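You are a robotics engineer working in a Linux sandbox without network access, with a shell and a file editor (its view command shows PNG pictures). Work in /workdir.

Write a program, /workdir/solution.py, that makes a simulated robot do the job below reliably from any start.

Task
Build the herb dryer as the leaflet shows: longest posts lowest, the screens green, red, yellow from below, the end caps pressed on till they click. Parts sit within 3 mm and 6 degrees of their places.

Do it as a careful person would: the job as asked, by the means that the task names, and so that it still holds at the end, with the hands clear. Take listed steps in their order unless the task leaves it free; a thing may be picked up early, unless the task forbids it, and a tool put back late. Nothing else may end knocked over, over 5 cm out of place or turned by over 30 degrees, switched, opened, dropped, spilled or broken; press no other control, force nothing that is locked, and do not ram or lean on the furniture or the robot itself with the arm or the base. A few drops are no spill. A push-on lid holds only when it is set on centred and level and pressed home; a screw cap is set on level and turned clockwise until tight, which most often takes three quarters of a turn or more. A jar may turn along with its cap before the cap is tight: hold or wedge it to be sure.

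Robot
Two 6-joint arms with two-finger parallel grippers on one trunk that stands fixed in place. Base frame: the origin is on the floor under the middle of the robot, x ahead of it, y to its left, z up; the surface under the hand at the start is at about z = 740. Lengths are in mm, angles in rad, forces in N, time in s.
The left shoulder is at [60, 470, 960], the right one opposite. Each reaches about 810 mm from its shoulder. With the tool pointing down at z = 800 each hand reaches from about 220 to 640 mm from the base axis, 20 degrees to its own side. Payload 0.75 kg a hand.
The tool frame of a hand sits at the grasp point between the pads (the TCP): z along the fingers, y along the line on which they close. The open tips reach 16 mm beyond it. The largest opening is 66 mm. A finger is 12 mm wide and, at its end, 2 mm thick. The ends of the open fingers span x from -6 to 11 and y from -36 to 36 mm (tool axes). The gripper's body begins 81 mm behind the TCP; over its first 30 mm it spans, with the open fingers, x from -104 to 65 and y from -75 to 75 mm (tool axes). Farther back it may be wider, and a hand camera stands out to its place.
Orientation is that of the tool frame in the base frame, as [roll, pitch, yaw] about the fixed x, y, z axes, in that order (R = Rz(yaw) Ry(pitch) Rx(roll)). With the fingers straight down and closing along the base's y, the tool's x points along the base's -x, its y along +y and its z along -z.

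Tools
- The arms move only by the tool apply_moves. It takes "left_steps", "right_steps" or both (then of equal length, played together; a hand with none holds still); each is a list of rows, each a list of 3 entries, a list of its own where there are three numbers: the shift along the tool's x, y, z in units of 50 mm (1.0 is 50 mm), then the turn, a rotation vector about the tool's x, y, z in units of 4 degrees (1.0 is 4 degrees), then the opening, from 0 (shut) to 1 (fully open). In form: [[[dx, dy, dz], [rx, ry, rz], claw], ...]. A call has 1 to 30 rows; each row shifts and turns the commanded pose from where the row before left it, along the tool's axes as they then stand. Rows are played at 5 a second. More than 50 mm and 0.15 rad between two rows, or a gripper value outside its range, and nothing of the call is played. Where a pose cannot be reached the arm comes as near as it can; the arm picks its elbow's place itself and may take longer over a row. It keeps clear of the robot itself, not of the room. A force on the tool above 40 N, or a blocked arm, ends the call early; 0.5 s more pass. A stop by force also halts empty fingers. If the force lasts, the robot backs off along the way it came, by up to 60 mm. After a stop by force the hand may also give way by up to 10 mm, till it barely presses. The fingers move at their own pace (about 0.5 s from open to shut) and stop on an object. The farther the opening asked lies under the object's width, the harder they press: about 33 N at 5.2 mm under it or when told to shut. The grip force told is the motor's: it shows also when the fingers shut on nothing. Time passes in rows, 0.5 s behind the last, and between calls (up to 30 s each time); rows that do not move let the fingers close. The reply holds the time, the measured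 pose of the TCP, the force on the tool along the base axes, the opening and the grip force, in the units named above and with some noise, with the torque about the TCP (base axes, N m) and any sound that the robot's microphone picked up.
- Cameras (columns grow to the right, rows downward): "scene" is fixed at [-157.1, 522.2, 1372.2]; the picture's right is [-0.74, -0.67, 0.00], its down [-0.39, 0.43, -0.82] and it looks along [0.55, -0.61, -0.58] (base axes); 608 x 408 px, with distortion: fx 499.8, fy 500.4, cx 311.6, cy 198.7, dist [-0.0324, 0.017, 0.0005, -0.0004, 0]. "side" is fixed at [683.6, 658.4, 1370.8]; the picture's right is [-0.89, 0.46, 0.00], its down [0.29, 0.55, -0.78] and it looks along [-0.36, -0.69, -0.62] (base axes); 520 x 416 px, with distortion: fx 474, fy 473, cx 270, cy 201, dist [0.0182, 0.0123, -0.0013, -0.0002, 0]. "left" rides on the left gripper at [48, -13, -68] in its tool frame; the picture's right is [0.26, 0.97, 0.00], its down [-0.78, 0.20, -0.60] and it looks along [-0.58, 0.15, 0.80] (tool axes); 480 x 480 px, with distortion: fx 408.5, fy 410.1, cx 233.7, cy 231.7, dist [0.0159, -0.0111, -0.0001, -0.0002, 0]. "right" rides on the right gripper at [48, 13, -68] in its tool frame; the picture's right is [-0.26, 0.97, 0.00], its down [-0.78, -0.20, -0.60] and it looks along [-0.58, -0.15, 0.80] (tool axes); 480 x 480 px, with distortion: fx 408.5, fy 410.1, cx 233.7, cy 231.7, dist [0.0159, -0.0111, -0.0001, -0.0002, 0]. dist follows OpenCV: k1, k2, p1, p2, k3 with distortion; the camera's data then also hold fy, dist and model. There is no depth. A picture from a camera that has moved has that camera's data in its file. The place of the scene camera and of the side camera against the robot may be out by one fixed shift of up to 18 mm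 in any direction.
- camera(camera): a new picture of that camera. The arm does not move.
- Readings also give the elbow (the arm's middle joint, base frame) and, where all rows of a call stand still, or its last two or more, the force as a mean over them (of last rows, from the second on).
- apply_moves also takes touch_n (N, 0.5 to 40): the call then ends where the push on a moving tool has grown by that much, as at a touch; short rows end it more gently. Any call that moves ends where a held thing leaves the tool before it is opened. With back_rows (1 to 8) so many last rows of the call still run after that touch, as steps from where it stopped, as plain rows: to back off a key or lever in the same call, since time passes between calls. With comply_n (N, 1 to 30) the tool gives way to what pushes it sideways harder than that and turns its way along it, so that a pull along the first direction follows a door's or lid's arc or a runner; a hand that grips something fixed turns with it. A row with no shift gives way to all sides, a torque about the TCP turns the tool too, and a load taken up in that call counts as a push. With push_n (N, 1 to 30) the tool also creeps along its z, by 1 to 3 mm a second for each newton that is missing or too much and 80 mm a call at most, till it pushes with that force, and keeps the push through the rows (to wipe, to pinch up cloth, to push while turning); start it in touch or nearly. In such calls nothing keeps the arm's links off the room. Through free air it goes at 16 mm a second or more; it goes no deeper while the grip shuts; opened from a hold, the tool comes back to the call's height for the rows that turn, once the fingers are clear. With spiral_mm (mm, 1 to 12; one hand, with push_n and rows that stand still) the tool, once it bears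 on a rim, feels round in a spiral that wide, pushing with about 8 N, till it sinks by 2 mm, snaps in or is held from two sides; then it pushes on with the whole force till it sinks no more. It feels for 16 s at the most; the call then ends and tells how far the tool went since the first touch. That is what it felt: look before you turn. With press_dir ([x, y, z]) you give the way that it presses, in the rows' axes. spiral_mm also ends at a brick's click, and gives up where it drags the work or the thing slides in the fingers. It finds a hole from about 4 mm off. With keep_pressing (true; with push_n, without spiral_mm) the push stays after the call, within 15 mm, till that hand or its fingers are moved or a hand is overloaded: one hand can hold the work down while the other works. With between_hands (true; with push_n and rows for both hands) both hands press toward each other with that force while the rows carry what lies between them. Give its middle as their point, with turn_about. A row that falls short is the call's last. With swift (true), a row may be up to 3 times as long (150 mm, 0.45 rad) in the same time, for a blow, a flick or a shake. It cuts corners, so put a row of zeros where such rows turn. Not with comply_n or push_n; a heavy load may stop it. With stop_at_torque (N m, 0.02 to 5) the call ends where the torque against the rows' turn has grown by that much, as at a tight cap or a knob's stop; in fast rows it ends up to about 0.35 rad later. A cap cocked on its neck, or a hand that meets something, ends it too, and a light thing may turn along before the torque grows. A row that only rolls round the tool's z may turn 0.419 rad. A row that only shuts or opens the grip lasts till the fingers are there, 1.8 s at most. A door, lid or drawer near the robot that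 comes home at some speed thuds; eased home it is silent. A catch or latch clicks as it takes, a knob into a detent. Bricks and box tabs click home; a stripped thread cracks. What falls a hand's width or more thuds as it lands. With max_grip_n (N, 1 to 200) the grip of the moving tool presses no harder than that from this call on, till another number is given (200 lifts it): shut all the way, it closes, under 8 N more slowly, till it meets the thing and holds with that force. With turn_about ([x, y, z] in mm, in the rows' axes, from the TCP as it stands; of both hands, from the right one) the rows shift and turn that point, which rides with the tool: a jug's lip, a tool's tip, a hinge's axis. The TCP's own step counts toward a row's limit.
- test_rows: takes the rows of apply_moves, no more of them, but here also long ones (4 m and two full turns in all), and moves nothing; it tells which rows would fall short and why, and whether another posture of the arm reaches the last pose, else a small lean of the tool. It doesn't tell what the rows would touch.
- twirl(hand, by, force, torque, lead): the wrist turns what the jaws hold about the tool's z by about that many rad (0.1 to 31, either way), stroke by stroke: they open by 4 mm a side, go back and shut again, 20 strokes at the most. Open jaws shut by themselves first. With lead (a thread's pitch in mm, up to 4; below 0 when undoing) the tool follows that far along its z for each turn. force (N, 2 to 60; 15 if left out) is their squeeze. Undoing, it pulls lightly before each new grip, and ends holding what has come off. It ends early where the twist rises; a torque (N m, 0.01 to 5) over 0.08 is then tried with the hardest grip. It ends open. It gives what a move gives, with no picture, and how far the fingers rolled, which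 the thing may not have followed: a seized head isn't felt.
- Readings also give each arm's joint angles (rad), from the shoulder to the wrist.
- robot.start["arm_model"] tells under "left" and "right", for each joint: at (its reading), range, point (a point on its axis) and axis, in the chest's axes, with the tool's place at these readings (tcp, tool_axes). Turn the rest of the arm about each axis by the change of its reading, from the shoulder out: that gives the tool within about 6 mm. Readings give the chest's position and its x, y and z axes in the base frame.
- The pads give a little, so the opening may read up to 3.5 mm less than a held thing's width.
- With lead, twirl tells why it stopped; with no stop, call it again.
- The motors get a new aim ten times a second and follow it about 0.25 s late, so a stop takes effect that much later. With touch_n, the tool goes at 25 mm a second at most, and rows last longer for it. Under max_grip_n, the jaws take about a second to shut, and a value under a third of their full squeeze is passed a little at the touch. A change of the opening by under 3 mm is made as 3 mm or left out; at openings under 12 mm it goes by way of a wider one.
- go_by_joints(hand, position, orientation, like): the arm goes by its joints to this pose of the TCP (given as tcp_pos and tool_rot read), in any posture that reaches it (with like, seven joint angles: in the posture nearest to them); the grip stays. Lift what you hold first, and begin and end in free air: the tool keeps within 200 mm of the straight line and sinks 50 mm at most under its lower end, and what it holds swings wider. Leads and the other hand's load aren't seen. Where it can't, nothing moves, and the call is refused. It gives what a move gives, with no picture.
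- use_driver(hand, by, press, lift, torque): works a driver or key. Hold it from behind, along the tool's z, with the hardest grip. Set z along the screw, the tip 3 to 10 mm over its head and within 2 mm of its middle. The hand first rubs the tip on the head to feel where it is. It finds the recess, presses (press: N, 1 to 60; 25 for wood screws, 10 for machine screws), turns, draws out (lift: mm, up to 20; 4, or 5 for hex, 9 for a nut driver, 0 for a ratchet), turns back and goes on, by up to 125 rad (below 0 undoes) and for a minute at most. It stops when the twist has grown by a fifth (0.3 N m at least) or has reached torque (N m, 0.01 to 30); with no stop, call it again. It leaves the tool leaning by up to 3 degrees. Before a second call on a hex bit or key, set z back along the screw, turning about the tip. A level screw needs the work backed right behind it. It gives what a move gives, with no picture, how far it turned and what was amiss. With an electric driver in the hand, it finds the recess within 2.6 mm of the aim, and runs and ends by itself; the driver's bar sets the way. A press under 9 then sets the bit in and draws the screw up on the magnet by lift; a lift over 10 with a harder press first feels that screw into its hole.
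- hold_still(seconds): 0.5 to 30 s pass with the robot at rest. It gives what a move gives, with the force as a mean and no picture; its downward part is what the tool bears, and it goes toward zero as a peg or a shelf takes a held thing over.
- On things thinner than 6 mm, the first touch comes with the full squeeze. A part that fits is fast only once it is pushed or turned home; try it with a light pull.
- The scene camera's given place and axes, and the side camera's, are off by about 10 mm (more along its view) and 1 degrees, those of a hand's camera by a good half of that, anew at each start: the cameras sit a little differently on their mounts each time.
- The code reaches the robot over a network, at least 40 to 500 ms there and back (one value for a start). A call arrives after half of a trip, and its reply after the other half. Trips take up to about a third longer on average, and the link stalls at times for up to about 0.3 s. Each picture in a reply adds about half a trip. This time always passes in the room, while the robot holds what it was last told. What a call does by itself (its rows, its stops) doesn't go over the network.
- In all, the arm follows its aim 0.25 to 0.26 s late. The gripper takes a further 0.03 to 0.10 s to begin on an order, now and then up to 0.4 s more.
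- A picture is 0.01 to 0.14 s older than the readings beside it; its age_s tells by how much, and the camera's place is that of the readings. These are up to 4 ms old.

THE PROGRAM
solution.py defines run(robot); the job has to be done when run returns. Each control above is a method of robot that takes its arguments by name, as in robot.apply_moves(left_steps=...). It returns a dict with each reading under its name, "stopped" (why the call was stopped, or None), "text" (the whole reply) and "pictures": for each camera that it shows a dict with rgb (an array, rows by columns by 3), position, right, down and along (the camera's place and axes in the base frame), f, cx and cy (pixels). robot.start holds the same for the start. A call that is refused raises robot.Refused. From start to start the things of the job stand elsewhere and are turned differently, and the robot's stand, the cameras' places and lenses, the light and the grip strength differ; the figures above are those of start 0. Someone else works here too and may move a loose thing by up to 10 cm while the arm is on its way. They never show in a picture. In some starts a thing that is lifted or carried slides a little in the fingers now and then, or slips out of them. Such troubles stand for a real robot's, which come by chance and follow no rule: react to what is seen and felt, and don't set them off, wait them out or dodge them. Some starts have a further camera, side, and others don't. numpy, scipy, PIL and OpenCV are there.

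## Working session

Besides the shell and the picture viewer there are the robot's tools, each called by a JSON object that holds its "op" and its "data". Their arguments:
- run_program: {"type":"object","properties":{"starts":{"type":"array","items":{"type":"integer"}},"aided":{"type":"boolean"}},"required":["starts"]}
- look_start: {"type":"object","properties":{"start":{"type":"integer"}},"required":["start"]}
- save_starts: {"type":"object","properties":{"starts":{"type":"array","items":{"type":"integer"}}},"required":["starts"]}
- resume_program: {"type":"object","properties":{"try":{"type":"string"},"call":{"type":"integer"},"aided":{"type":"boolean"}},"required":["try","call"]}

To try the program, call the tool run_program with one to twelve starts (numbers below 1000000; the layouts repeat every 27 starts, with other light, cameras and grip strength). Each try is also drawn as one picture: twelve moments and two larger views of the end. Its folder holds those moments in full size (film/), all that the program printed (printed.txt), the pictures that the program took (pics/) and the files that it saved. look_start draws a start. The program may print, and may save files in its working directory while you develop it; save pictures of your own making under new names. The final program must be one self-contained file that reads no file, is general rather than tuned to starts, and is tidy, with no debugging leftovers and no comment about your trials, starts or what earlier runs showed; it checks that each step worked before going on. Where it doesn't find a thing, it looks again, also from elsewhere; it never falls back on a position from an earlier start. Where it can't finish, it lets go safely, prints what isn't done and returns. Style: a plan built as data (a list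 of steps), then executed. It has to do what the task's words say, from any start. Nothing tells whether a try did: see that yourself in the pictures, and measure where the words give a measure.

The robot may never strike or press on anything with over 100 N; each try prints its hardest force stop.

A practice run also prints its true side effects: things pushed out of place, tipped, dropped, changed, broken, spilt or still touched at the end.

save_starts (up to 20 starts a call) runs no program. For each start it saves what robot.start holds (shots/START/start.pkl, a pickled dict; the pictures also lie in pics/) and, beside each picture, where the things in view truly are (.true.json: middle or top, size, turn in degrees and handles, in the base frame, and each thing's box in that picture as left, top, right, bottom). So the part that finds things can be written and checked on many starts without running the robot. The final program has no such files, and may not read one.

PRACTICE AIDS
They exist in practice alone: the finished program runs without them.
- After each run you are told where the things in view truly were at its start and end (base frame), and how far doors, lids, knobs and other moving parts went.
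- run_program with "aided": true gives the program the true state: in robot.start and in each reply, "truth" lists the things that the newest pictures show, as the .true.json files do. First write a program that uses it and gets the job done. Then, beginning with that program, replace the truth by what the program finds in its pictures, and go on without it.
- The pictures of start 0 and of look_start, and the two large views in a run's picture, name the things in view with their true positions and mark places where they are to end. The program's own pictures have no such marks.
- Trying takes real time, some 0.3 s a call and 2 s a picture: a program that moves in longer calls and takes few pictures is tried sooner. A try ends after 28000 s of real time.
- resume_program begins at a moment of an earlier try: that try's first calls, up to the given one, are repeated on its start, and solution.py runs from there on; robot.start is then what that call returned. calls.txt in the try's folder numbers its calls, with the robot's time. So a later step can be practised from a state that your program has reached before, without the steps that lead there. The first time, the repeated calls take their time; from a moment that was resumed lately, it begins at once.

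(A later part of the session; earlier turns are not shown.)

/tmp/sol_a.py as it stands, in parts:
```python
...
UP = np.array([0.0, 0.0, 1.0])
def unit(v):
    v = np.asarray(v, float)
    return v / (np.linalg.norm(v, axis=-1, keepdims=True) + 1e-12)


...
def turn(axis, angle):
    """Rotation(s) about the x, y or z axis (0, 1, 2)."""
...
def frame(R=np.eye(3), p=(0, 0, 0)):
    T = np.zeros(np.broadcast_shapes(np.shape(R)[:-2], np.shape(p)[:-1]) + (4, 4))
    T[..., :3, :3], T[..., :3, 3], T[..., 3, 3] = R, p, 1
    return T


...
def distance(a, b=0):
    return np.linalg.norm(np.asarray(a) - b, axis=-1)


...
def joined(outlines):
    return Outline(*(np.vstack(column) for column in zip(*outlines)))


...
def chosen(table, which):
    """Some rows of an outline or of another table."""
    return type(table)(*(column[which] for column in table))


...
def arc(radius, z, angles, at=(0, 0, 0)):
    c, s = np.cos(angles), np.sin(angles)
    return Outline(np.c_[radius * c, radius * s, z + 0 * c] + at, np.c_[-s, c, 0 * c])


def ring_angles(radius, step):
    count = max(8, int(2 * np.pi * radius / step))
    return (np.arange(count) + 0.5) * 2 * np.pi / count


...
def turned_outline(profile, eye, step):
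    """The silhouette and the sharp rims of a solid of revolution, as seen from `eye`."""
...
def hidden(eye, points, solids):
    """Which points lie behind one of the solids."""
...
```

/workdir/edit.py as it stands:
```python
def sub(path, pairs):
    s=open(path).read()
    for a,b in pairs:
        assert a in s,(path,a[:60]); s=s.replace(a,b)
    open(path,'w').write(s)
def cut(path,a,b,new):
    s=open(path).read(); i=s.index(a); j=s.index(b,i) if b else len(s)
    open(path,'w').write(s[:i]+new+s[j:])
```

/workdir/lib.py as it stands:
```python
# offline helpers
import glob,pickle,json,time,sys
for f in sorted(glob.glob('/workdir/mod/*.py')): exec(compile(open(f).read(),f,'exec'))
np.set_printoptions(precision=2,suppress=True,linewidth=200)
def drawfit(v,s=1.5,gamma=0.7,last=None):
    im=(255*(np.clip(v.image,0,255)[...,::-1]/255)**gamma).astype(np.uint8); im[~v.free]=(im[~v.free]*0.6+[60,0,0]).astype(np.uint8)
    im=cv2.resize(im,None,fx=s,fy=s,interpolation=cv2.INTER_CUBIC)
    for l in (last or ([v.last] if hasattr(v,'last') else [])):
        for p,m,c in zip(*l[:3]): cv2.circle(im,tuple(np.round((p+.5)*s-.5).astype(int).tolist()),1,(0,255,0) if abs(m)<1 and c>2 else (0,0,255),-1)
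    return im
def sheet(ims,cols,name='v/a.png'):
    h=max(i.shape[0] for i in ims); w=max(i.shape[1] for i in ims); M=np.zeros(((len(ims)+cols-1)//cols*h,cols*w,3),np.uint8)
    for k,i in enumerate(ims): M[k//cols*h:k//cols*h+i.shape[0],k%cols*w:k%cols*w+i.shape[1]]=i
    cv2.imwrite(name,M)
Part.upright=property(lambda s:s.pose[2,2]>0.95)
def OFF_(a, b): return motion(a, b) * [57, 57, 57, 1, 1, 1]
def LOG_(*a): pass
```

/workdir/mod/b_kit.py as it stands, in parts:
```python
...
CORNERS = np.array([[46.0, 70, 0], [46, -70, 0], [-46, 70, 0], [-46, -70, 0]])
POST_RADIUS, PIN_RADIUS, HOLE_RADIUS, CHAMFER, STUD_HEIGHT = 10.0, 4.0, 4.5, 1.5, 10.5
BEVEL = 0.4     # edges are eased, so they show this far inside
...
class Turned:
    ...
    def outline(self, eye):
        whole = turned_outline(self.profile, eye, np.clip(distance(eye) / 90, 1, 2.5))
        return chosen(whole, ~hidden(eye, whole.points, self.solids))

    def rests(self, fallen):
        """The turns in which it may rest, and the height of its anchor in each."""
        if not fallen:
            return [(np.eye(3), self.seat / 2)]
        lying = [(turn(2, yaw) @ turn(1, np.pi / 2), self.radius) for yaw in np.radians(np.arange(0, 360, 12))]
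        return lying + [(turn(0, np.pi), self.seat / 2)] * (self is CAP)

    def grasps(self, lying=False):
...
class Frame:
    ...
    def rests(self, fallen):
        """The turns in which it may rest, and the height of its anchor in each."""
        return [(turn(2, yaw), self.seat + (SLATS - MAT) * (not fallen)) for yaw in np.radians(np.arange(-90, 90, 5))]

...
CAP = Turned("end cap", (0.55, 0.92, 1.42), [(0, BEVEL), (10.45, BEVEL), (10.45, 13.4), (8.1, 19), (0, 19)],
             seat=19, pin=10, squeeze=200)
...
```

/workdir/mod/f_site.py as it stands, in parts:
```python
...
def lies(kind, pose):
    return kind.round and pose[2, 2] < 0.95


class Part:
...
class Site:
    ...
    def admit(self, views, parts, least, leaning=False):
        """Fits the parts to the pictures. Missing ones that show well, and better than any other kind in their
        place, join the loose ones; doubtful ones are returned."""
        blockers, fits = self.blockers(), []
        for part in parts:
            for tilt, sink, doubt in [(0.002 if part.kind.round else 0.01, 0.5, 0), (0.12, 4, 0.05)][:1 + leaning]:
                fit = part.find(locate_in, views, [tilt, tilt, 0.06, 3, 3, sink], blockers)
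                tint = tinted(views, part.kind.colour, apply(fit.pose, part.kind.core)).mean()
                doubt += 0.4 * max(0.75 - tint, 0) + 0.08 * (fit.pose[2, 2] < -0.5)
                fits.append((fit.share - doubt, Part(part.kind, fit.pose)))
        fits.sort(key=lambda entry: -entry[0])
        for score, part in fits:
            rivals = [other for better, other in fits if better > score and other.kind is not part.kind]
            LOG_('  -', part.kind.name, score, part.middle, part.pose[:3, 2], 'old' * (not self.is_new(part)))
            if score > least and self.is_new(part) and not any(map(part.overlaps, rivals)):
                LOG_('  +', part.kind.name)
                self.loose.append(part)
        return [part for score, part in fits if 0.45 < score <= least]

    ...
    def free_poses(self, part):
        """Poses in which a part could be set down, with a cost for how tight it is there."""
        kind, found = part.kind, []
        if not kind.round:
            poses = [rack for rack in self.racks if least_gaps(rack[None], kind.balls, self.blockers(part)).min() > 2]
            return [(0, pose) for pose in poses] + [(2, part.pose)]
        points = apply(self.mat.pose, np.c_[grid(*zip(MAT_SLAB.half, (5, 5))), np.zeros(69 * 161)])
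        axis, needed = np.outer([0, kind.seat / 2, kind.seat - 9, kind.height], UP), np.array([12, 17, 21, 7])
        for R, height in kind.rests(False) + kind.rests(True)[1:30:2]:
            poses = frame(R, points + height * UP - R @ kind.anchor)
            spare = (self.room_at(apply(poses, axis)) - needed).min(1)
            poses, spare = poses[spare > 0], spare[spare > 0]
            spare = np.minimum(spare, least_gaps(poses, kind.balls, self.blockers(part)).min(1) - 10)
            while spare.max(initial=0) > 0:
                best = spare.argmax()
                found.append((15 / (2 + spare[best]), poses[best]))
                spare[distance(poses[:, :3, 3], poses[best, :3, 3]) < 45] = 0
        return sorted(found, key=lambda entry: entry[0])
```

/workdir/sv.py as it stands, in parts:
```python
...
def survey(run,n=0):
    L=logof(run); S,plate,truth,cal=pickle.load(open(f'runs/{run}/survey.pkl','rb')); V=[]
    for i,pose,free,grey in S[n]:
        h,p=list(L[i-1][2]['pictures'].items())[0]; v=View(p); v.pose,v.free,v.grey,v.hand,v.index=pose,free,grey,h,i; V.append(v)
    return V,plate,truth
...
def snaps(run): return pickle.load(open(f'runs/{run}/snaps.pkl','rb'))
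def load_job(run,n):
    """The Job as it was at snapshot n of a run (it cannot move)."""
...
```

View /workdir/v/b.png

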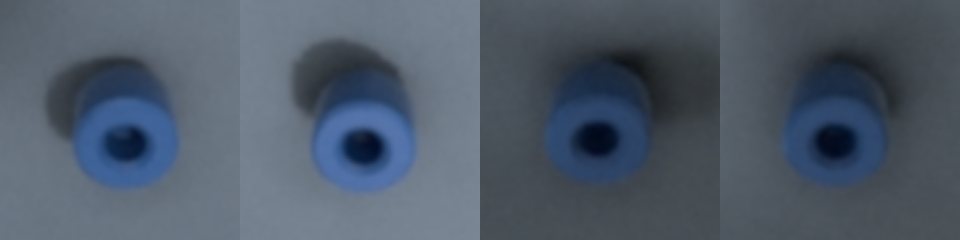

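```bash
cd /workdir && sed -n 1,112p mod/a_shapes.py
```

```text
# ---------------------------------------------------------------- solids and outlines

Outline = namedtuple("Outline", "points tangents")
Solid = namedtuple("Solid", "pose half round")


def box(low, high):
    low, high = np.array(low, float), np.array(high, float)
    return Solid(frame(p=(low + high) / 2), np.abs(high - low) / 2, False)


def cylinder(radius, bottom, top, at=(0, 0, 0)):
    return Solid(frame(p=at + UP * (bottom + top) / 2), np.array([radius, radius, (top - bottom) / 2]), True)


def moved_solids(T, solids):
    return [solid._replace(pose=T @ solid.pose) for solid in solids]


def gap_to(solid, points):
    """Signed distance of points from a solid."""
    p = np.abs(apply(inv(solid.pose), points))
    if solid.round:
        excess = np.stack([np.hypot(p[:, 0], p[:, 1]), p[:, 2]], -1) - solid.half[1:]
    else:
        excess = p - solid.half
    return distance(np.maximum(excess, 0)) + np.minimum(excess.max(-1), 0)


def top_of(solid):
    return solid.pose[2, 3] + np.abs(solid.pose[2, :3]) @ solid.half


def joined(outlines):
    return Outline(*(np.vstack(column) for column in zip(*outlines)))


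def carried(T, outline):
    return Outline(apply(T, outline.points), outline.tangents @ T[:3, :3].T)


def chosen(table, which):
    """Some rows of an outline or of another table."""
    return type(table)(*(column[which] for column in table))


def thinned(outline, count):
    return chosen(outline, np.linspace(0, len(outline.points) - 1, min(count, len(outline.points))).astype(int))


def edge(a, b, step):
    a, b = np.array(a, float), np.array(b, float)
    count = max(int(distance(a, b) / step + 0.5), 1)
    return Outline(a + (np.arange(count)[:, None] + 0.5) / count * (b - a), np.tile(unit(b - a), (count, 1)))


def arc(radius, z, angles, at=(0, 0, 0)):
    c, s = np.cos(angles), np.sin(angles)
    return Outline(np.c_[radius * c, radius * s, z + 0 * c] + at, np.c_[-s, c, 0 * c])


def ring_angles(radius, step):
    count = max(8, int(2 * np.pi * radius / step))
    return (np.arange(count) + 0.5) * 2 * np.pi / count


def rectangle(a, b, z, step):
    corners = [(a, b, z), (-a, b, z), (-a, -b, z), (a, -b, z)]
    return [edge(p, q, step) for p, q in zip(corners, corners[1:] + corners[:1])]


def block_edges(a, b, bottom, top):
    upright = [edge((s * a, t * b, bottom), (s * a, t * b, top), 3) for s in (1, -1) for t in (1, -1)]
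    return rectangle(a, b, top, 3) + rectangle(a, b, bottom, 5) + upright


def turned_outline(profile, eye, step):
    """The silhouette and the sharp rims of a solid of revolution, as seen from `eye`."""
    away, facing = np.hypot(eye[0], eye[1]) + 1e-9, np.arctan2(eye[1], eye[0])
    slopes, parts = np.diff(profile, axis=0), []
    for (r, z), (dr, dz) in zip(profile, slopes):
        cosine = (r + dr / dz * (eye[2] - z)) / away if dz > 0 else 1
        if abs(cosine) < 1:
            for angle in facing + np.arccos(cosine) * np.array([1, -1]):
                out = np.array([np.cos(angle), np.sin(angle), 0])
                parts.append(edge(r * out + z * UP, (r + dr) * out + (z + dz) * UP, step))
    for (r, z), below, above in zip(profile[1:], slopes, slopes[1:]):
        angles = ring_angles(r, step)
        lower, upper = (dz * (away * np.cos(angles) - r) > dr * (eye[2] - z) for dr, dz in (below, above))
        if below[0] * above[1] > below[1] * above[0]:
            parts.append(arc(r, z, facing + angles[(lower | upper) if below @ above == 0 else (lower != upper)]))
    return joined(parts)


def hidden(eye, points, solids):
    """Which points lie behind one of the solids."""
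    behind = np.zeros(len(points), bool)
    for solid in solids:
        T, half = inv(solid.pose), solid.half - 0.3
        start = apply(T, eye)
        ray = apply(T, points) - start + 1e-9
        ends = (np.array([-half, half])[:, None] - start) / ray
        enter, leave = ends.min(0), ends.max(0)
        if solid.round:
            square = (ray[:, :2] ** 2).sum(1)
            middle = -(ray[:, :2] @ start[:2]) / square
            spread = np.sqrt(np.maximum(middle ** 2 - (start[:2] @ start[:2] - half[0] ** 2) / square, 0))
            enter[:, :2], leave[:, :2] = (middle - spread)[:, None], (middle + spread)[:, None]
        behind |= np.maximum(enter.max(1), 0) < np.minimum(leave.min(1), 1)
    return behind
```

```bash
cd /workdir && python - <<'E'
from edit import *
sub('mod/b_kit.py', [
('''        whole = turned_outline(self.profile, eye, np.clip(distance(eye) / 90, 1, 2.5))
        return chosen(whole, ~hidden(eye, whole.points, self.solids))
''','''        step = np.clip(distance(eye) / 90, 1, 2.5)
        whole = turned_outline(self.profile, eye, step)
        bore = [arc(BORE_RADIUS, CHAMFER, ring_angles(BORE_RADIUS, step))] * int(unit(eye)[2] < -0.7)
        return joined([chosen(whole, ~hidden(eye, whole.points, self.solids))] + bore)
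'''),
('''        lying = [(turn(2, yaw) @ turn(1, np.pi / 2), self.radius) for yaw in np.radians(np.arange(0, 360, 12))]
        return lying + [(turn(0, np.pi), self.seat / 2)] * (self is CAP)
''','''        return [(turn(2, yaw) @ turn(1, np.pi / 2), self.radius) for yaw in np.radians(np.arange(0, 360, 12))]
'''),
('POST_RADIUS, PIN_RADIUS, HOLE_RADIUS, CHAMFER, STUD_HEIGHT = 10.0, 4.0, 4.5, 1.5, 10.5','POST_RADIUS, PIN_RADIUS, BORE_RADIUS, HOLE_RADIUS, CHAMFER, STUD_HEIGHT = 10.0, 4.0, 4.2, 4.5, 1.5, 10.5'),
])
sub('mod/f_site.py', [
('''        place, join the loose ones; doubtful ones are returned."""
        blockers, fits = self.blockers(), []
        for part in parts:
''','''        place, join the loose ones; doubtful ones are returned. A cap may also stand on its head."""
        blockers, fits, over = self.blockers(), [], frame(turn(0, np.pi), CAP.seat * UP)
        for part in parts + [Part(CAP, part.pose @ over) for part in parts if part.kind is CAP and not lies(CAP, part.pose)]:
'''),
("kind.rests(True)[1:30:2]","kind.rests(True)[1::2]"),
])
E
cat > t48.py <<'E'
from sv import *
import lib
def LG(*a):
    if len(a)>2: print('   ',*['%.2f'%x if isinstance(x,(float,np.floating)) else x for x in a])
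lib.LOG_=LG
run='021_start62'; S=snaps(run); n=max(i for i,s in enumerate(S) if s['call']<1000)
for sets in ((10,),(12,),(13,14),(8,9)):
    job=load_job(run,n); s=job.site; s.loose=[]; V=sum((survey(run,k)[0] for k in sets),[]); print(sets)
    s.admit(V,[Part(CAP,frame(p=[328,68,752]))],0.6)
for run in ('020_start7','020_start12','019_start75','019_start77','020_start70','018_start47'):
    job=load_job(run,4); s=job.site; caps=[p for p in s.loose if p.kind is CAP]; s.loose=[p for p in s.loose if p.kind is not CAP]; V=survey(run,0)[0]
    out=[]; lib.LOG_=lambda *a: out.append('%s%.2f'%('^' if a[4][2]>0 else 'v',a[2])) if len(a)>2 else None
    s.admit(V,caps,0.7); print(run,*out)
E
OMP_NUM_THREADS=1 python t48.py
```

```text
(10,)
      - end cap 0.66 [327.98  68.86 762.16] [ 0. -0. -1.] 
      - end cap 0.59 [330.36  68.31 761.84] [0. 0. 1.] old
(12,)
      - end cap 0.63 [328.2   69.18 762.47] [ 0.  0. -1.] 
      - end cap 0.48 [327.13  66.51 761.92] [0. 0. 1.] old
(13, 14)
      - end cap 0.68 [327.92  67.86 761.64] [0. 0. 1.] 
      - end cap 0.64 [328.2   69.24 761.18] [-0. -0. -1.] old
(8, 9)
      - end cap 0.64 [328.13  69.79 761.74] [-0. -0. -1.] 
      - end cap 0.54 [328.45  68.93 761.93] [0. 0. 1.] old
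020_start7 ^0.83 ^0.80 ^0.78 ^0.73 v0.58 v0.48 v0.47 v0.21
020_start12 ^0.81 ^0.80 ^0.80 ^0.79 v0.55 v0.49 v0.48 v0.46
019_start75 ^0.88 ^0.84 ^0.81 ^0.77 v0.59 v0.52 v0.52 v0.50
019_start77 ^0.91 ^0.90 ^0.90 ^0.85 v0.62 v0.60 v0.59 v0.53
020_start70 ^0.80 ^0.80 ^0.79 ^0.75 v0.55 v0.51 v0.50 v0.47
018_start47 ^0.83 ^0.82 ^0.81 ^0.79 v0.54 v0.53 v0.52 v0.47
```

```bash
cd /workdir && wc -l mod/* && cat build.sh
```

```text
   139 mod/a_geom.py
   112 mod/a_shapes.py
   193 mod/b_kit.py
   190 mod/c_arm.py
   170 mod/d_vision.py
   149 mod/d_xcalib.py
    87 mod/e_plan.py
   325 mod/f_site.py
   295 mod/g_hand.py
   146 mod/h_choose.py
   273 mod/i_job.py
     8 mod/z_main.py
  2087 total
#!/bin/bash
# build.sh [experiment file]   (without: the final program, debug lines stripped)
cd /workdir
if [ -n "$1" ]; then cat $(ls mod/*.py | grep -v z_) exp/common.py "$@" > solution.py; else cat mod/*.py | grep -v "^ *LOG_(" > solution.py; fi
python -c "import ast;ast.parse(open('solution.py').read())"
```

```bash
cd /workdir && cat mod/f_site.py
```

```text
# ---------------------------------------------------------------- what stands where

BLURS = (4, 2.5, 2.5, 1.5, 1.5)
TABLE_EDGE = 190.0


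def unblocked(model, pose, blockers):
    """The model at this pose, less what the blockers hide."""
    blockers = moved_solids(inv(pose), blockers)

    def outline(eye):
        whole = model(eye)
        return chosen(whole, ~hidden(eye, whole.points, blockers))
    return outline


def sights_of(views, model, pose, count):
    """For each view that shows some of the model: the view, its outline there, and its pose in the camera's axes."""
    sights = []
    for view in views:
        T = inv(view.pose) @ pose
        outline = model(inv(T)[:3, 3])
        outline = chosen(outline, distance(view.pixels(apply(T, outline.points)), view.centre) < 0.7 * view.size[0])
        if view.shows(view.pixels(apply(T, outline.points))).sum() >= 6:
            sights.append((view, thinned(outline, count), T))
    return sights


def locate(view, model, pose, spread, blockers=(), blurs=BLURS):
    """Fits a model that is expected within `spread` of `pose` to a picture."""
    model = unblocked(model, pose, blockers)
    sights = sights_of([view], model, pose, 140)
    if not sights:
        return Fit(pose, 0.0, 0.0, None)
    T = inv(view.pose) @ pose
    fit = view.align(model, T, spread, (4, 3, 2, 2), T @ climb(sights, spread, blurs))
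    return fit._replace(pose=view.pose @ fit.pose)


def locate_in(views, model, pose, spread, blockers=(), blurs=BLURS):
    """Fits a model to several pictures, whose cameras may each be a little off."""
    sights = sights_of(views, unblocked(model, pose, blockers), pose, 60)
    if not sights:
        return Fit(pose, 0.0, 0.0, None)
    pose = pose @ climb(sights, spread, blurs)
    fits = [locate(view, model, pose, [0.005, 0.005, 0.005, 1.2, 1.2, 1.2], blockers, ()) for view, _, _ in sights]
    seen, shares = np.array([(fit.seen, fit.share) for fit in fits]).T
    change = (seen * shares) @ between(pose, np.array([fit.pose for fit in fits])) / (seen @ shares + 20)
    return Fit(pose @ nudge(change), seen @ shares / (seen.sum() + 10), seen.sum(), None)


def first_good(fits):
    """The first fit that matches well, or else the best; a later one has to be clearly better."""
    best = None
    for fit in fits:
        if best is None or fit.share > best.share + 0.04:
            best = fit
        if best.share > 0.75:
            break
    return best


def lies(kind, pose):
    return kind.round and pose[2, 2] < 0.95


class Part:
    def __init__(self, kind, pose):
        self.kind, self.pose, self.clicked = kind, pose, False

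    @property
    def solids(self):
        return moved_solids(self.pose, self.kind.solids)

    @property
    def middle(self):
        return apply(self.pose, self.kind.height / 2 * UP)

    def swivelled(self, angle):
        """Its pose, turned about the plumb line through its anchor."""
        anchor = frame(p=apply(self.pose, self.kind.anchor))
        return anchor @ frame(turn(2, angle)) @ inv(anchor) @ self.pose

    def find(self, fitter, pictures, spread, blockers):
        """Fits the part with `locate` or `locate_in`; `spread` is about and along the base axes."""
        pivot = inv(self.pose) @ frame(p=self.middle)
        fit = fitter(pictures, about(pivot, self.kind.outline), self.pose @ pivot, spread, blockers)
        return fit._replace(pose=fit.pose @ inv(pivot))

    def overlaps(self, other):
        points = apply(self.pose, self.kind.balls[:, :3])
        return any((gap_to(solid, points) - self.kind.balls[:, 3]).min() < -5 for solid in other.solids)


def assembly(parts, origin):
    """The outline of several parts as one model about `origin`."""
    def outline(eye):
        poses = [inv(origin) @ part.pose for part in parts]
        whole = joined([carried(T, part.kind.outline(apply(inv(T), eye))) for part, T in zip(parts, poses)])
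        solids = [solid for part, T in zip(parts, poses) for solid in moved_solids(T, part.kind.solids)]
        return chosen(whole, ~hidden(eye, whole.points, solids))
    return outline


def solids_of(parts, *without):
    return [solid for part in parts if part not in without for solid in part.solids]


def floor_under(points, solids):
    """The points, set down on the highest solid under each."""
    z = np.full(len(points), TABLE)
    for solid in solids:
        near = np.flatnonzero(distance(points[:, :2], solid.pose[:2, 3]) < distance(solid.half))
        over = near[gap_to(solid, np.c_[points[near, :2], np.full(len(near), solid.pose[2, 3])]) < 0]
        z[over] = np.maximum(z[over], top_of(solid))
    return np.c_[points[:, :2], z]


def tinted(views, colour, points):
    """Which points have about this colour in the pictures that show them."""
    votes, counts = np.zeros((2, len(points)))
    for view in views:
        pixels = view.project(points)
        ratio = np.log((view.at(view.image, pixels) + 4) / (view.grey * colour + 4))
        shade, shown = ratio.mean(1), view.shows(pixels)
        votes += shown & (np.hypot(distance(ratio - shade[:, None]) / 0.26, shade / 0.8) < 1)
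        counts += shown
    return votes > 0.39 * counts


def candidates(views, kind, spots, fallen, count):
    """The parts of this kind, resting at some of the spots, that match the pictures best. For a lying part,
    what matches as well when it is slid along its axis, as the grain of the table does, does not count."""
    rests, found = kind.rests(fallen), []
    coloured = {height: spots[tinted(views, kind.colour, spots + height * UP)] for height in {height for _, height in rests}}
    for R, height in rests:
        anchors = coloured[height] + height * UP
        cells = np.floor(anchors / (70 if kind.round else 250)) @ [1, 100, 10000]
        for cell in np.unique(cells):
            here = anchors[cells == cell]
            pose = frame(R, here.mean(0) - R @ kind.anchor)
            sights = sights_of(views, kind.outline, pose, 36)
            if sights:
                changes = frame(p=(here - here.mean(0)) @ R)
                merit = merits(sights, changes, 2.5, 20)
                best = np.argsort(-merit)[:25]
                slid = sum(merits(sights, shifted(changes[best], way * UP), 2.5, 20) for way in (-20, 20)) / 2
                found += zip(merit[best] - np.maximum(slid, 0) * lies(kind, pose), pose @ changes[best])
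    parts = []
    for _, pose in sorted(found, key=lambda entry: -entry[0]):
        if all(distance(Part(kind, pose).middle, part.middle) > 12 for part in parts):
            parts.append(Part(kind, pose))
            if len(parts) == count:
                break
    return parts


def search_round(views, model, pose):
    """Fits a level model that may lie far from `pose`."""
    changes = grid((0.5, 0.025), (130, 4), (130, 4))
    changes = frame(turn(2, changes[:, 0]), np.c_[changes[:, 1:], np.zeros(len(changes))])
    pose = pose @ changes[merits(sights_of(views, model, pose, 30), changes, 4).argmax()]
    return locate_in(views, model, pose, [1e-4, 1e-4, 0.012, 3, 3, 0.1])


class Site:
    """The mat, the dryer as far as it is built, the loose parts, and the room that the arms keep out of."""

    def __init__(self):
        self.mat, self.room, self.dryer, self.loose, self.racks, self.unsure = None, None, [], [], [], True
        self.deck, self.keep_out = DECK, [box((560, -900, 0), (1500, 900, 950))]

    def solids(self, *without):
        blanket = [box((150, -900, 0), (1500, 900, 850))] if self.unsure else []
        return blanket + self.deck + self.keep_out + solids_of(filter(None, [self.mat] + self.dryer + self.loose), *without)

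    def blockers(self, *without):
        return solids_of(self.dryer + self.loose, *without)

    def bearing(self):
        """The parts that make up the dryer's top, on which the next part is set."""
        top = max(i for i, part in enumerate(self.dryer) if part.kind is PLATE or not part.kind.round)
        return self.dryer[top:]

    def missing(self, kind):
        return kind.count - sum(part.kind is kind for part in self.dryer + self.loose)

    def is_on_dryer(self, part):
        return (np.abs(apply(inv(self.dryer[0].pose), part.middle)[:2]) < PLATE.half).all()

    def find_mat(self, views):
        """Finds the mat, and keeps the arms away from whatever stands round it."""
        fit = search_round(views, MAT_SLAB.outline, shifted(self.dryer[0].pose, (MAT - PLATE_TOP) * UP))
        LOG_('mat', fit.share, between(self.dryer[0].pose, fit.pose))
        if fit.share < 0.5:
            raise Trouble("the mat does not show")
        self.mat, (a, b) = Part(MAT_SLAB, fit.pose), MAT_SLAB.half
        round_it = [box((a + 68, -900, -12), (900, 900, 200))]
        for side in (1, -1):
            round_it += [box((a + 25, side * b, -12), (900, side * 900, 130)), box((-a, side * (b + 45), -12), (a, side * 900, 25))]
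        self.keep_out = moved_solids(fit.pose, round_it)

    def check_dryer(self, views):
        """Finds the dryer again; returns those of its top parts that are not in their places, and forgets them."""
        plate = self.dryer[0].pose
        model = assembly(self.dryer, plate)
        fit = locate_in(views, model, plate, [1e-4, 1e-4, 0.01, 2, 2, 0.1])
        LOG_('dryer', fit.share, between(plate, fit.pose))
        if fit.share < 0.6:
            fit = max(fit, search_round(views, model, plate), key=lambda fit: fit.share)
            LOG_('dryer', fit.share, between(plate, fit.pose))
        if fit.share < 0.4:
            raise Trouble("the dryer does not show")
        if distance(between(plate, fit.pose) * [0, 0, 100, 1, 1, 0]) > 2:
            for part in self.dryer:
                part.pose = fit.pose @ inv(plate) @ part.pose
        top = self.bearing()[1:] or self.dryer[1:][-1:]
        astray = [part for part in top if not part.clicked and self.is_astray(part, locate_in, views)]
        self.dryer = [part for part in self.dryer if part not in astray]
        return astray

    def check_loose(self, views):
        """Finds the loose parts again; returns those that no longer show where they were, and forgets them."""
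        gone = []
        for part in self.loose:
            fit = part.find(locate_in, views, [0.01, 0.01, 0.04, 2, 2, 0.5], self.blockers(part))
            if fit.share > 0.62:
                part.pose = fit.pose
            else:
                LOG_('  gone', part.kind.name, fit.share, fit.seen, part.middle)
                gone.append(part)
        self.loose = [part for part in self.loose if part not in gone]
        return gone

    def is_astray(self, part, fitter, pictures, blockers=()):
        """Whether the pictures show the place of a part of the dryer, but not the part in it."""
        fit = part.find(fitter, pictures, [0.02, 0.02, 0.02, 1.5, 1.5, 1.5], self.blockers(part) + list(blockers))
        off = motion(part.pose, fit.pose)
        LOG_('  end', fit.share, fit.seen, off * [57, 57, 57, 1, 1, 1])
        return fit.seen > 25 and (fit.share < 0.55 or distance(off[3:]) > 5.5 or distance(off[:3]) > 0.07)

    def spots(self):
        """Points on and round the mat, on whatever lies there, at which a part could rest."""
        points = apply(self.mat.pose, np.c_[grid((290, 3), (510, 3)), np.zeros(193 * 341)])
        barred = np.any([gap_to(solid, points) < 0 for solid in self.keep_out], axis=0) | (points[:, 0] < TABLE_EDGE)
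        return floor_under(points[~barred], self.mat.solids + self.blockers())

    def admit(self, views, parts, least, leaning=False):
        """Fits the parts to the pictures. Missing ones that show well, and better than any other kind in their
        place, join the loose ones; doubtful ones are returned. A cap may also stand on its head."""
        blockers, fits, over = self.blockers(), [], frame(turn(0, np.pi), CAP.seat * UP)
        for part in parts + [Part(CAP, part.pose @ over) for part in parts if part.kind is CAP and not lies(CAP, part.pose)]:
            for tilt, sink, doubt in [(0.002 if part.kind.round else 0.01, 0.5, 0), (0.12, 4, 0.05)][:1 + leaning]:
                fit = part.find(locate_in, views, [tilt, tilt, 0.06, 3, 3, sink], blockers)
                tint = tinted(views, part.kind.colour, apply(fit.pose, part.kind.core)).mean()
                doubt += 0.4 * max(0.75 - tint, 0) + 0.08 * (fit.pose[2, 2] < -0.5)
                fits.append((fit.share - doubt, Part(part.kind, fit.pose)))
        fits.sort(key=lambda entry: -entry[0])
        for score, part in fits:
            rivals = [other for better, other in fits if better > score and other.kind is not part.kind]
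            LOG_('  -', part.kind.name, score, part.middle, part.pose[:3, 2], 'old' * (not self.is_new(part)))
            if score > least and self.is_new(part) and not any(map(part.overlaps, rivals)):
                LOG_('  +', part.kind.name)
                self.loose.append(part)
        return [part for score, part in fits if 0.45 < score <= least]

    def is_new(self, part):
        return self.missing(part.kind) and not any(map(part.overlaps, self.dryer + self.loose))

    def find_standing(self, views):
        """Finds those of the missing parts that stand upright and show clearly; returns the doubtful ones."""
        spots = self.spots()
        return self.admit(views, [part for kind in filter(self.missing, KINDS)
                                  for part in candidates(views, kind, spots, False, 2 * self.missing(kind) + 1)], 0.7)

    def guess(self, views):
        """Where the missing parts might lie."""
        spots = self.spots()
        return [part for kind in filter(self.missing, KINDS) for part in candidates(views, kind, spots, True, 2 * self.missing(kind) + 2)]

    def verify(self, views, guess):
        """Finds a part at or near a guess, in pictures from near by."""
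        spots = self.spots()
        spots = spots[distance(spots[:, :2], apply(guess.pose, guess.kind.anchor)[:2]) < 30]
        near = [part for kind in (POSTS if guess.kind in POSTS else [guess.kind]) for fallen, count in ((False, 1), (True, 3))
                for part in candidates(views, kind, spots, fallen, count)]
        self.admit(views, [guess] + near, 0.6, leaning=True)

    def find_room(self, views):
        """Notes how far the bare mat reaches round each of its points, and where frames lay at first."""
        self.racks = self.racks or [part.pose for part in self.loose if not part.kind.round]
        points = apply(self.mat.pose, np.c_[grid(*zip(MAT_SLAB.half, (2, 2))), np.zeros(171 * 401)])
        plain, counts = np.zeros((2, len(points)))
        for view in views:
            pixels = view.project(points)
            plain += view.shows(pixels) & (view.at(cv2.blur(np.abs(view.field(0)), (3, 3)), pixels) < 0.25)
            counts += view.shows(pixels)
        bare = (plain > 0.6 * counts) & (floor_under(points, self.blockers())[:, 2] < MAT)
        self.room = 2 * cv2.distanceTransform(np.pad(bare.reshape(171, 401), 1).astype(np.uint8), cv2.DIST_L2, 5)[1:-1, 1:-1]

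    def room_at(self, points):
        index = np.round((apply(inv(self.mat.pose), points)[..., :2] + MAT_SLAB.half) / 2).astype(int)
        index = np.clip(index, 0, np.array(self.room.shape) - 1)
        return self.room[index[..., 0], index[..., 1]]

    def free_poses(self, part):
        """Poses in which a part could be set down, with a cost for how tight it is there."""
        kind, found = part.kind, []
        if not kind.round:
            poses = [rack for rack in self.racks if least_gaps(rack[None], kind.balls, self.blockers(part)).min() > 2]
            return [(0, pose) for pose in poses] + [(2, part.pose)]
        points = apply(self.mat.pose, np.c_[grid(*zip(MAT_SLAB.half, (5, 5))), np.zeros(69 * 161)])
        axis, needed = np.outer([0, kind.seat / 2, kind.seat - 9, kind.height], UP), np.array([12, 17, 21, 7])
        for R, height in kind.rests(False) + kind.rests(True)[1::2]:
            poses = frame(R, points + height * UP - R @ kind.anchor)
            spare = (self.room_at(apply(poses, axis)) - needed).min(1)
            poses, spare = poses[spare > 0], spare[spare > 0]
            spare = np.minimum(spare, least_gaps(poses, kind.balls, self.blockers(part)).min(1) - 10)
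            while spare.max(initial=0) > 0:
                best = spare.argmax()
                found.append((15 / (2 + spare[best]), poses[best]))
                spare[distance(poses[:, :3, 3], poses[best, :3, 3]) < 45] = 0
        return sorted(found, key=lambda entry: entry[0])
```

```bash
cd /workdir && cat mod/h_choose.py
```

```text
# ---------------------------------------------------------------- choosing hand, part and grasp

Move = namedtuple("Move", "cost hand part grasp pick place pose")
Reach = namedtuple("Reach", "cost q")
AWKWARD, RELAY_COST = 14.0, 25.0
SKEWS = (0.2, -0.2, 0.35, -0.35)


def cheapest(moves):
    return min(moves, key=lambda move: move.cost, default=Move(np.inf, *[None] * 6))


def shortlist(options, count):
    """For each hand that has any, its best grasps with their costs."""
    lists = []
    for hand, grasps, reach in options:
        best = np.argsort(reach.cost + grasps.cost)[:min(count, np.isfinite(reach.cost).sum())]
        lists += [(hand, chosen(grasps, best), chosen(reach, best))] if len(best) else []
    return lists


class Chooser:
    """Weighs the ways to bring a part somewhere; with `whim` above zero it also takes less obvious ones.
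    `goals` holds for each kind the places on the dryer that are still empty, in their order."""

    def __init__(self, hands, site, goals, rng, whim):
        self.hands, self.site, self.goals, self.rng, self.whim = hands, site, goals, rng, whim

    def reach(self, hand, part, pose, grasps, solids=None):
        solids = (solids or self.site.solids(part)) + moved_solids(pose, part.kind.solids)
        return Reach(*stations(hand, part.kind, pose, grasps, solids))

    def picks(self, part, solids=None, skew=0):
        """For each hand, what its grasps of the part cost where the part is now, with the fingers askew by this angle."""
        grasps, solids = part.kind.grasps(lies(part.kind, part.pose)), (solids or self.site.solids(part)) + part.solids
        return [(hand, grasps, Reach(*stations(hand, part.kind, part.swivelled(skew), grasps, solids))) for hand in self.hands]

    def threading(self, kind, goal, lying):
        """For each hand, what it costs to set a part on the goal in each grasp."""
        grasps, options = kind.grasps(lying), []
        usable, solids = np.isfinite(grasps.threading), self.site.solids() + moved_solids(goal, kind.solids)
        for hand in self.hands:
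            cost, q = grasps.threading.astype(float), np.zeros((len(usable), 6))
            more, q[usable] = stations(hand, kind, goal, chosen(grasps, usable), solids, kind.pin + 22)
            cost[usable] += more
            options.append((hand, grasps, Reach(cost, q)))
        return options

    def move(self, hand, part, grasps, picks, places, pose):
        cost = picks.cost + places.cost + grasps.cost + 0.3 * distance(picks.q, places.q) + self.whim * self.rng.random(len(picks.q))
        best = cost.argmin()
        return Move(cost[best], hand, part, chosen(grasps, best), picks.q[best], places.q[best], pose)

    def later_solids(self, part):
        """What will stand round a part when its turn has come."""
        plate, earlier = self.site.dryer[0].pose, list(self.goals)[:list(self.goals).index(part.kind)]
        tower = box((*-Frame.half, -1), (*Frame.half, self.goals[part.kind][0][2, 3] - PLATE_TOP))
        return self.site.solids(part, *(other for other in self.site.loose if other.kind in earlier)) + moved_solids(plate, [tower])

    def next_move(self, kind):
        """The move toward the first goal that leaves the best parts for the other goals, or one that prepares for it."""
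        parts = [part for part in self.site.loose if part.kind is kind]
        if not parts:
            raise Trouble("no %s is to be seen" % kind.name)
        parts = list(filter(self.site.is_on_dryer, parts)) or parts
        picks, moves = [self.picks(part) for part in parts], []
        for goal in self.goals[kind][:len(parts)]:
            places = {lying: self.threading(kind, goal, lying) for lying in {lies(kind, part.pose) for part in parts}}
            moves.append([cheapest(self.move(hand, part, grasps, pick, place, goal) for (hand, grasps, pick), (_, _, place)
                                   in zip(options, places[lies(kind, part.pose)])) for part, options in zip(parts, picks)])
        costs = np.minimum([[move.cost for move in row] for row in moves], RELAY_COST)
        costs[0] = 1.1 * costs[0] + [100 * (not within_reach(options)) for options in picks]
        best = linear_sum_assignment(costs)[1][0]
        move = moves[0][best]
        if not within_reach(picks[best]):
            move = self.make_way(parts[best])
        elif move.cost > AWKWARD:
            move = cheapest([move._replace(cost=move.cost + 4), self.relay(parts[best])])
        if np.isinf(move.cost):
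            raise Trouble("no hand can bring the %s to its place" % kind.name)
        return move

    def relay(self, part, away_from=None, skew=0):
        """The move that sets a part down where it can be gripped anew and taken to its goal, at the cost of both."""
        kind, goal, later = part.kind, self.goals[part.kind][0], self.later_solids(part)
        count = 12 if kind.round else 1000
        firsts = shortlist(self.picks(part, skew=skew), count)
        seconds = {lying: shortlist(self.threading(kind, goal, lying), count) for lying in {False, kind.round}}
        away_from, best = away_from or part, cheapest([])
        for tight, pose in self.site.free_poses(part)[:400]:
            if distance(pose[:3, 3], away_from.pose[:3, 3]) < (40 if away_from is part else 130):
                continue
            first = cheapest(self.move(hand, part, grasps, pick, self.reach(hand, part, pose, grasps), pose)
                             for hand, grasps, pick in firsts)
            if tight + first.cost + 6 < best.cost:
                second = cheapest(self.move(hand, part, grasps, self.reach(hand, part, pose, grasps, later), place, goal)
                                  for hand, grasps, place in seconds[lies(kind, pose)])
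                total = tight + first.cost + min(second.cost, RELAY_COST + 10 * lies(kind, pose))
                best = cheapest([best, first._replace(cost=total)])
        LOG_('relay', best.cost)
        return best

    def make_way(self, part):
        """The move that takes away a neighbour which keeps the hands from a part; or else one that takes the part askew."""
        others = sorted((other for other in self.site.loose if other is not part), key=lambda other: distance(other.middle, part.middle))
        for group in [[other] for other in others[:4]] + [others[:2], others[:3]]:
            if within_reach(self.picks(part, self.site.solids(part, *group))):
                move = self.relay(group[0], part)
                if np.isfinite(move.cost):
                    return move
        skews = [skew for skew in SKEWS if lies(part.kind, part.pose) and within_reach(self.picks(part, skew=skew))]
        return cheapest(self.relay(part, skew=skew) for skew in skews[:2] if abs(skew) == abs(skews[0]))

    def fetch(self):
        """The move that brings in a part to which the growing dryer would bar the way, if there is one."""
        for part in self.site.loose:
            if part.kind.round and not within_reach(self.picks(part, self.later_solids(part))):
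                move = self.relay(part)
                if np.isfinite(move.cost):
                    return move
        return None

    def put_down(self, hand):
        """The move that sets the held part down again."""
        part, grasps = hand.part, grasp_table([hand.grasp._replace(pose=inv(hand.held))])
        move = cheapest(self.move(hand, part, grasps, Reach(tight + 3 * lies(part.kind, pose), hand.q[None]),
                                  Reach(*stations(hand, part.kind, pose, grasps, self.site.solids())), pose)
                        for tight, pose in self.site.free_poses(part)[:400])
        if np.isinf(move.cost):
            raise Trouble("there is no room for the %s" % part.kind.name)
        return move

    def press(self, cap):
        """The hand and the posture that press a cap best."""
        grasps = CAP.presses()
        options = [(hand, self.reach(hand, cap, cap.pose, grasps)) for hand in self.hands]
        move = cheapest(self.move(hand, cap, grasps, reach, reach, cap.pose) for hand, reach in options)
        if np.isinf(move.cost):
            raise Trouble("no hand reaches the top of an end cap")
        return move


def within_reach(options):
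    return any(np.isfinite(reach.cost).any() for _, _, reach in options)
```

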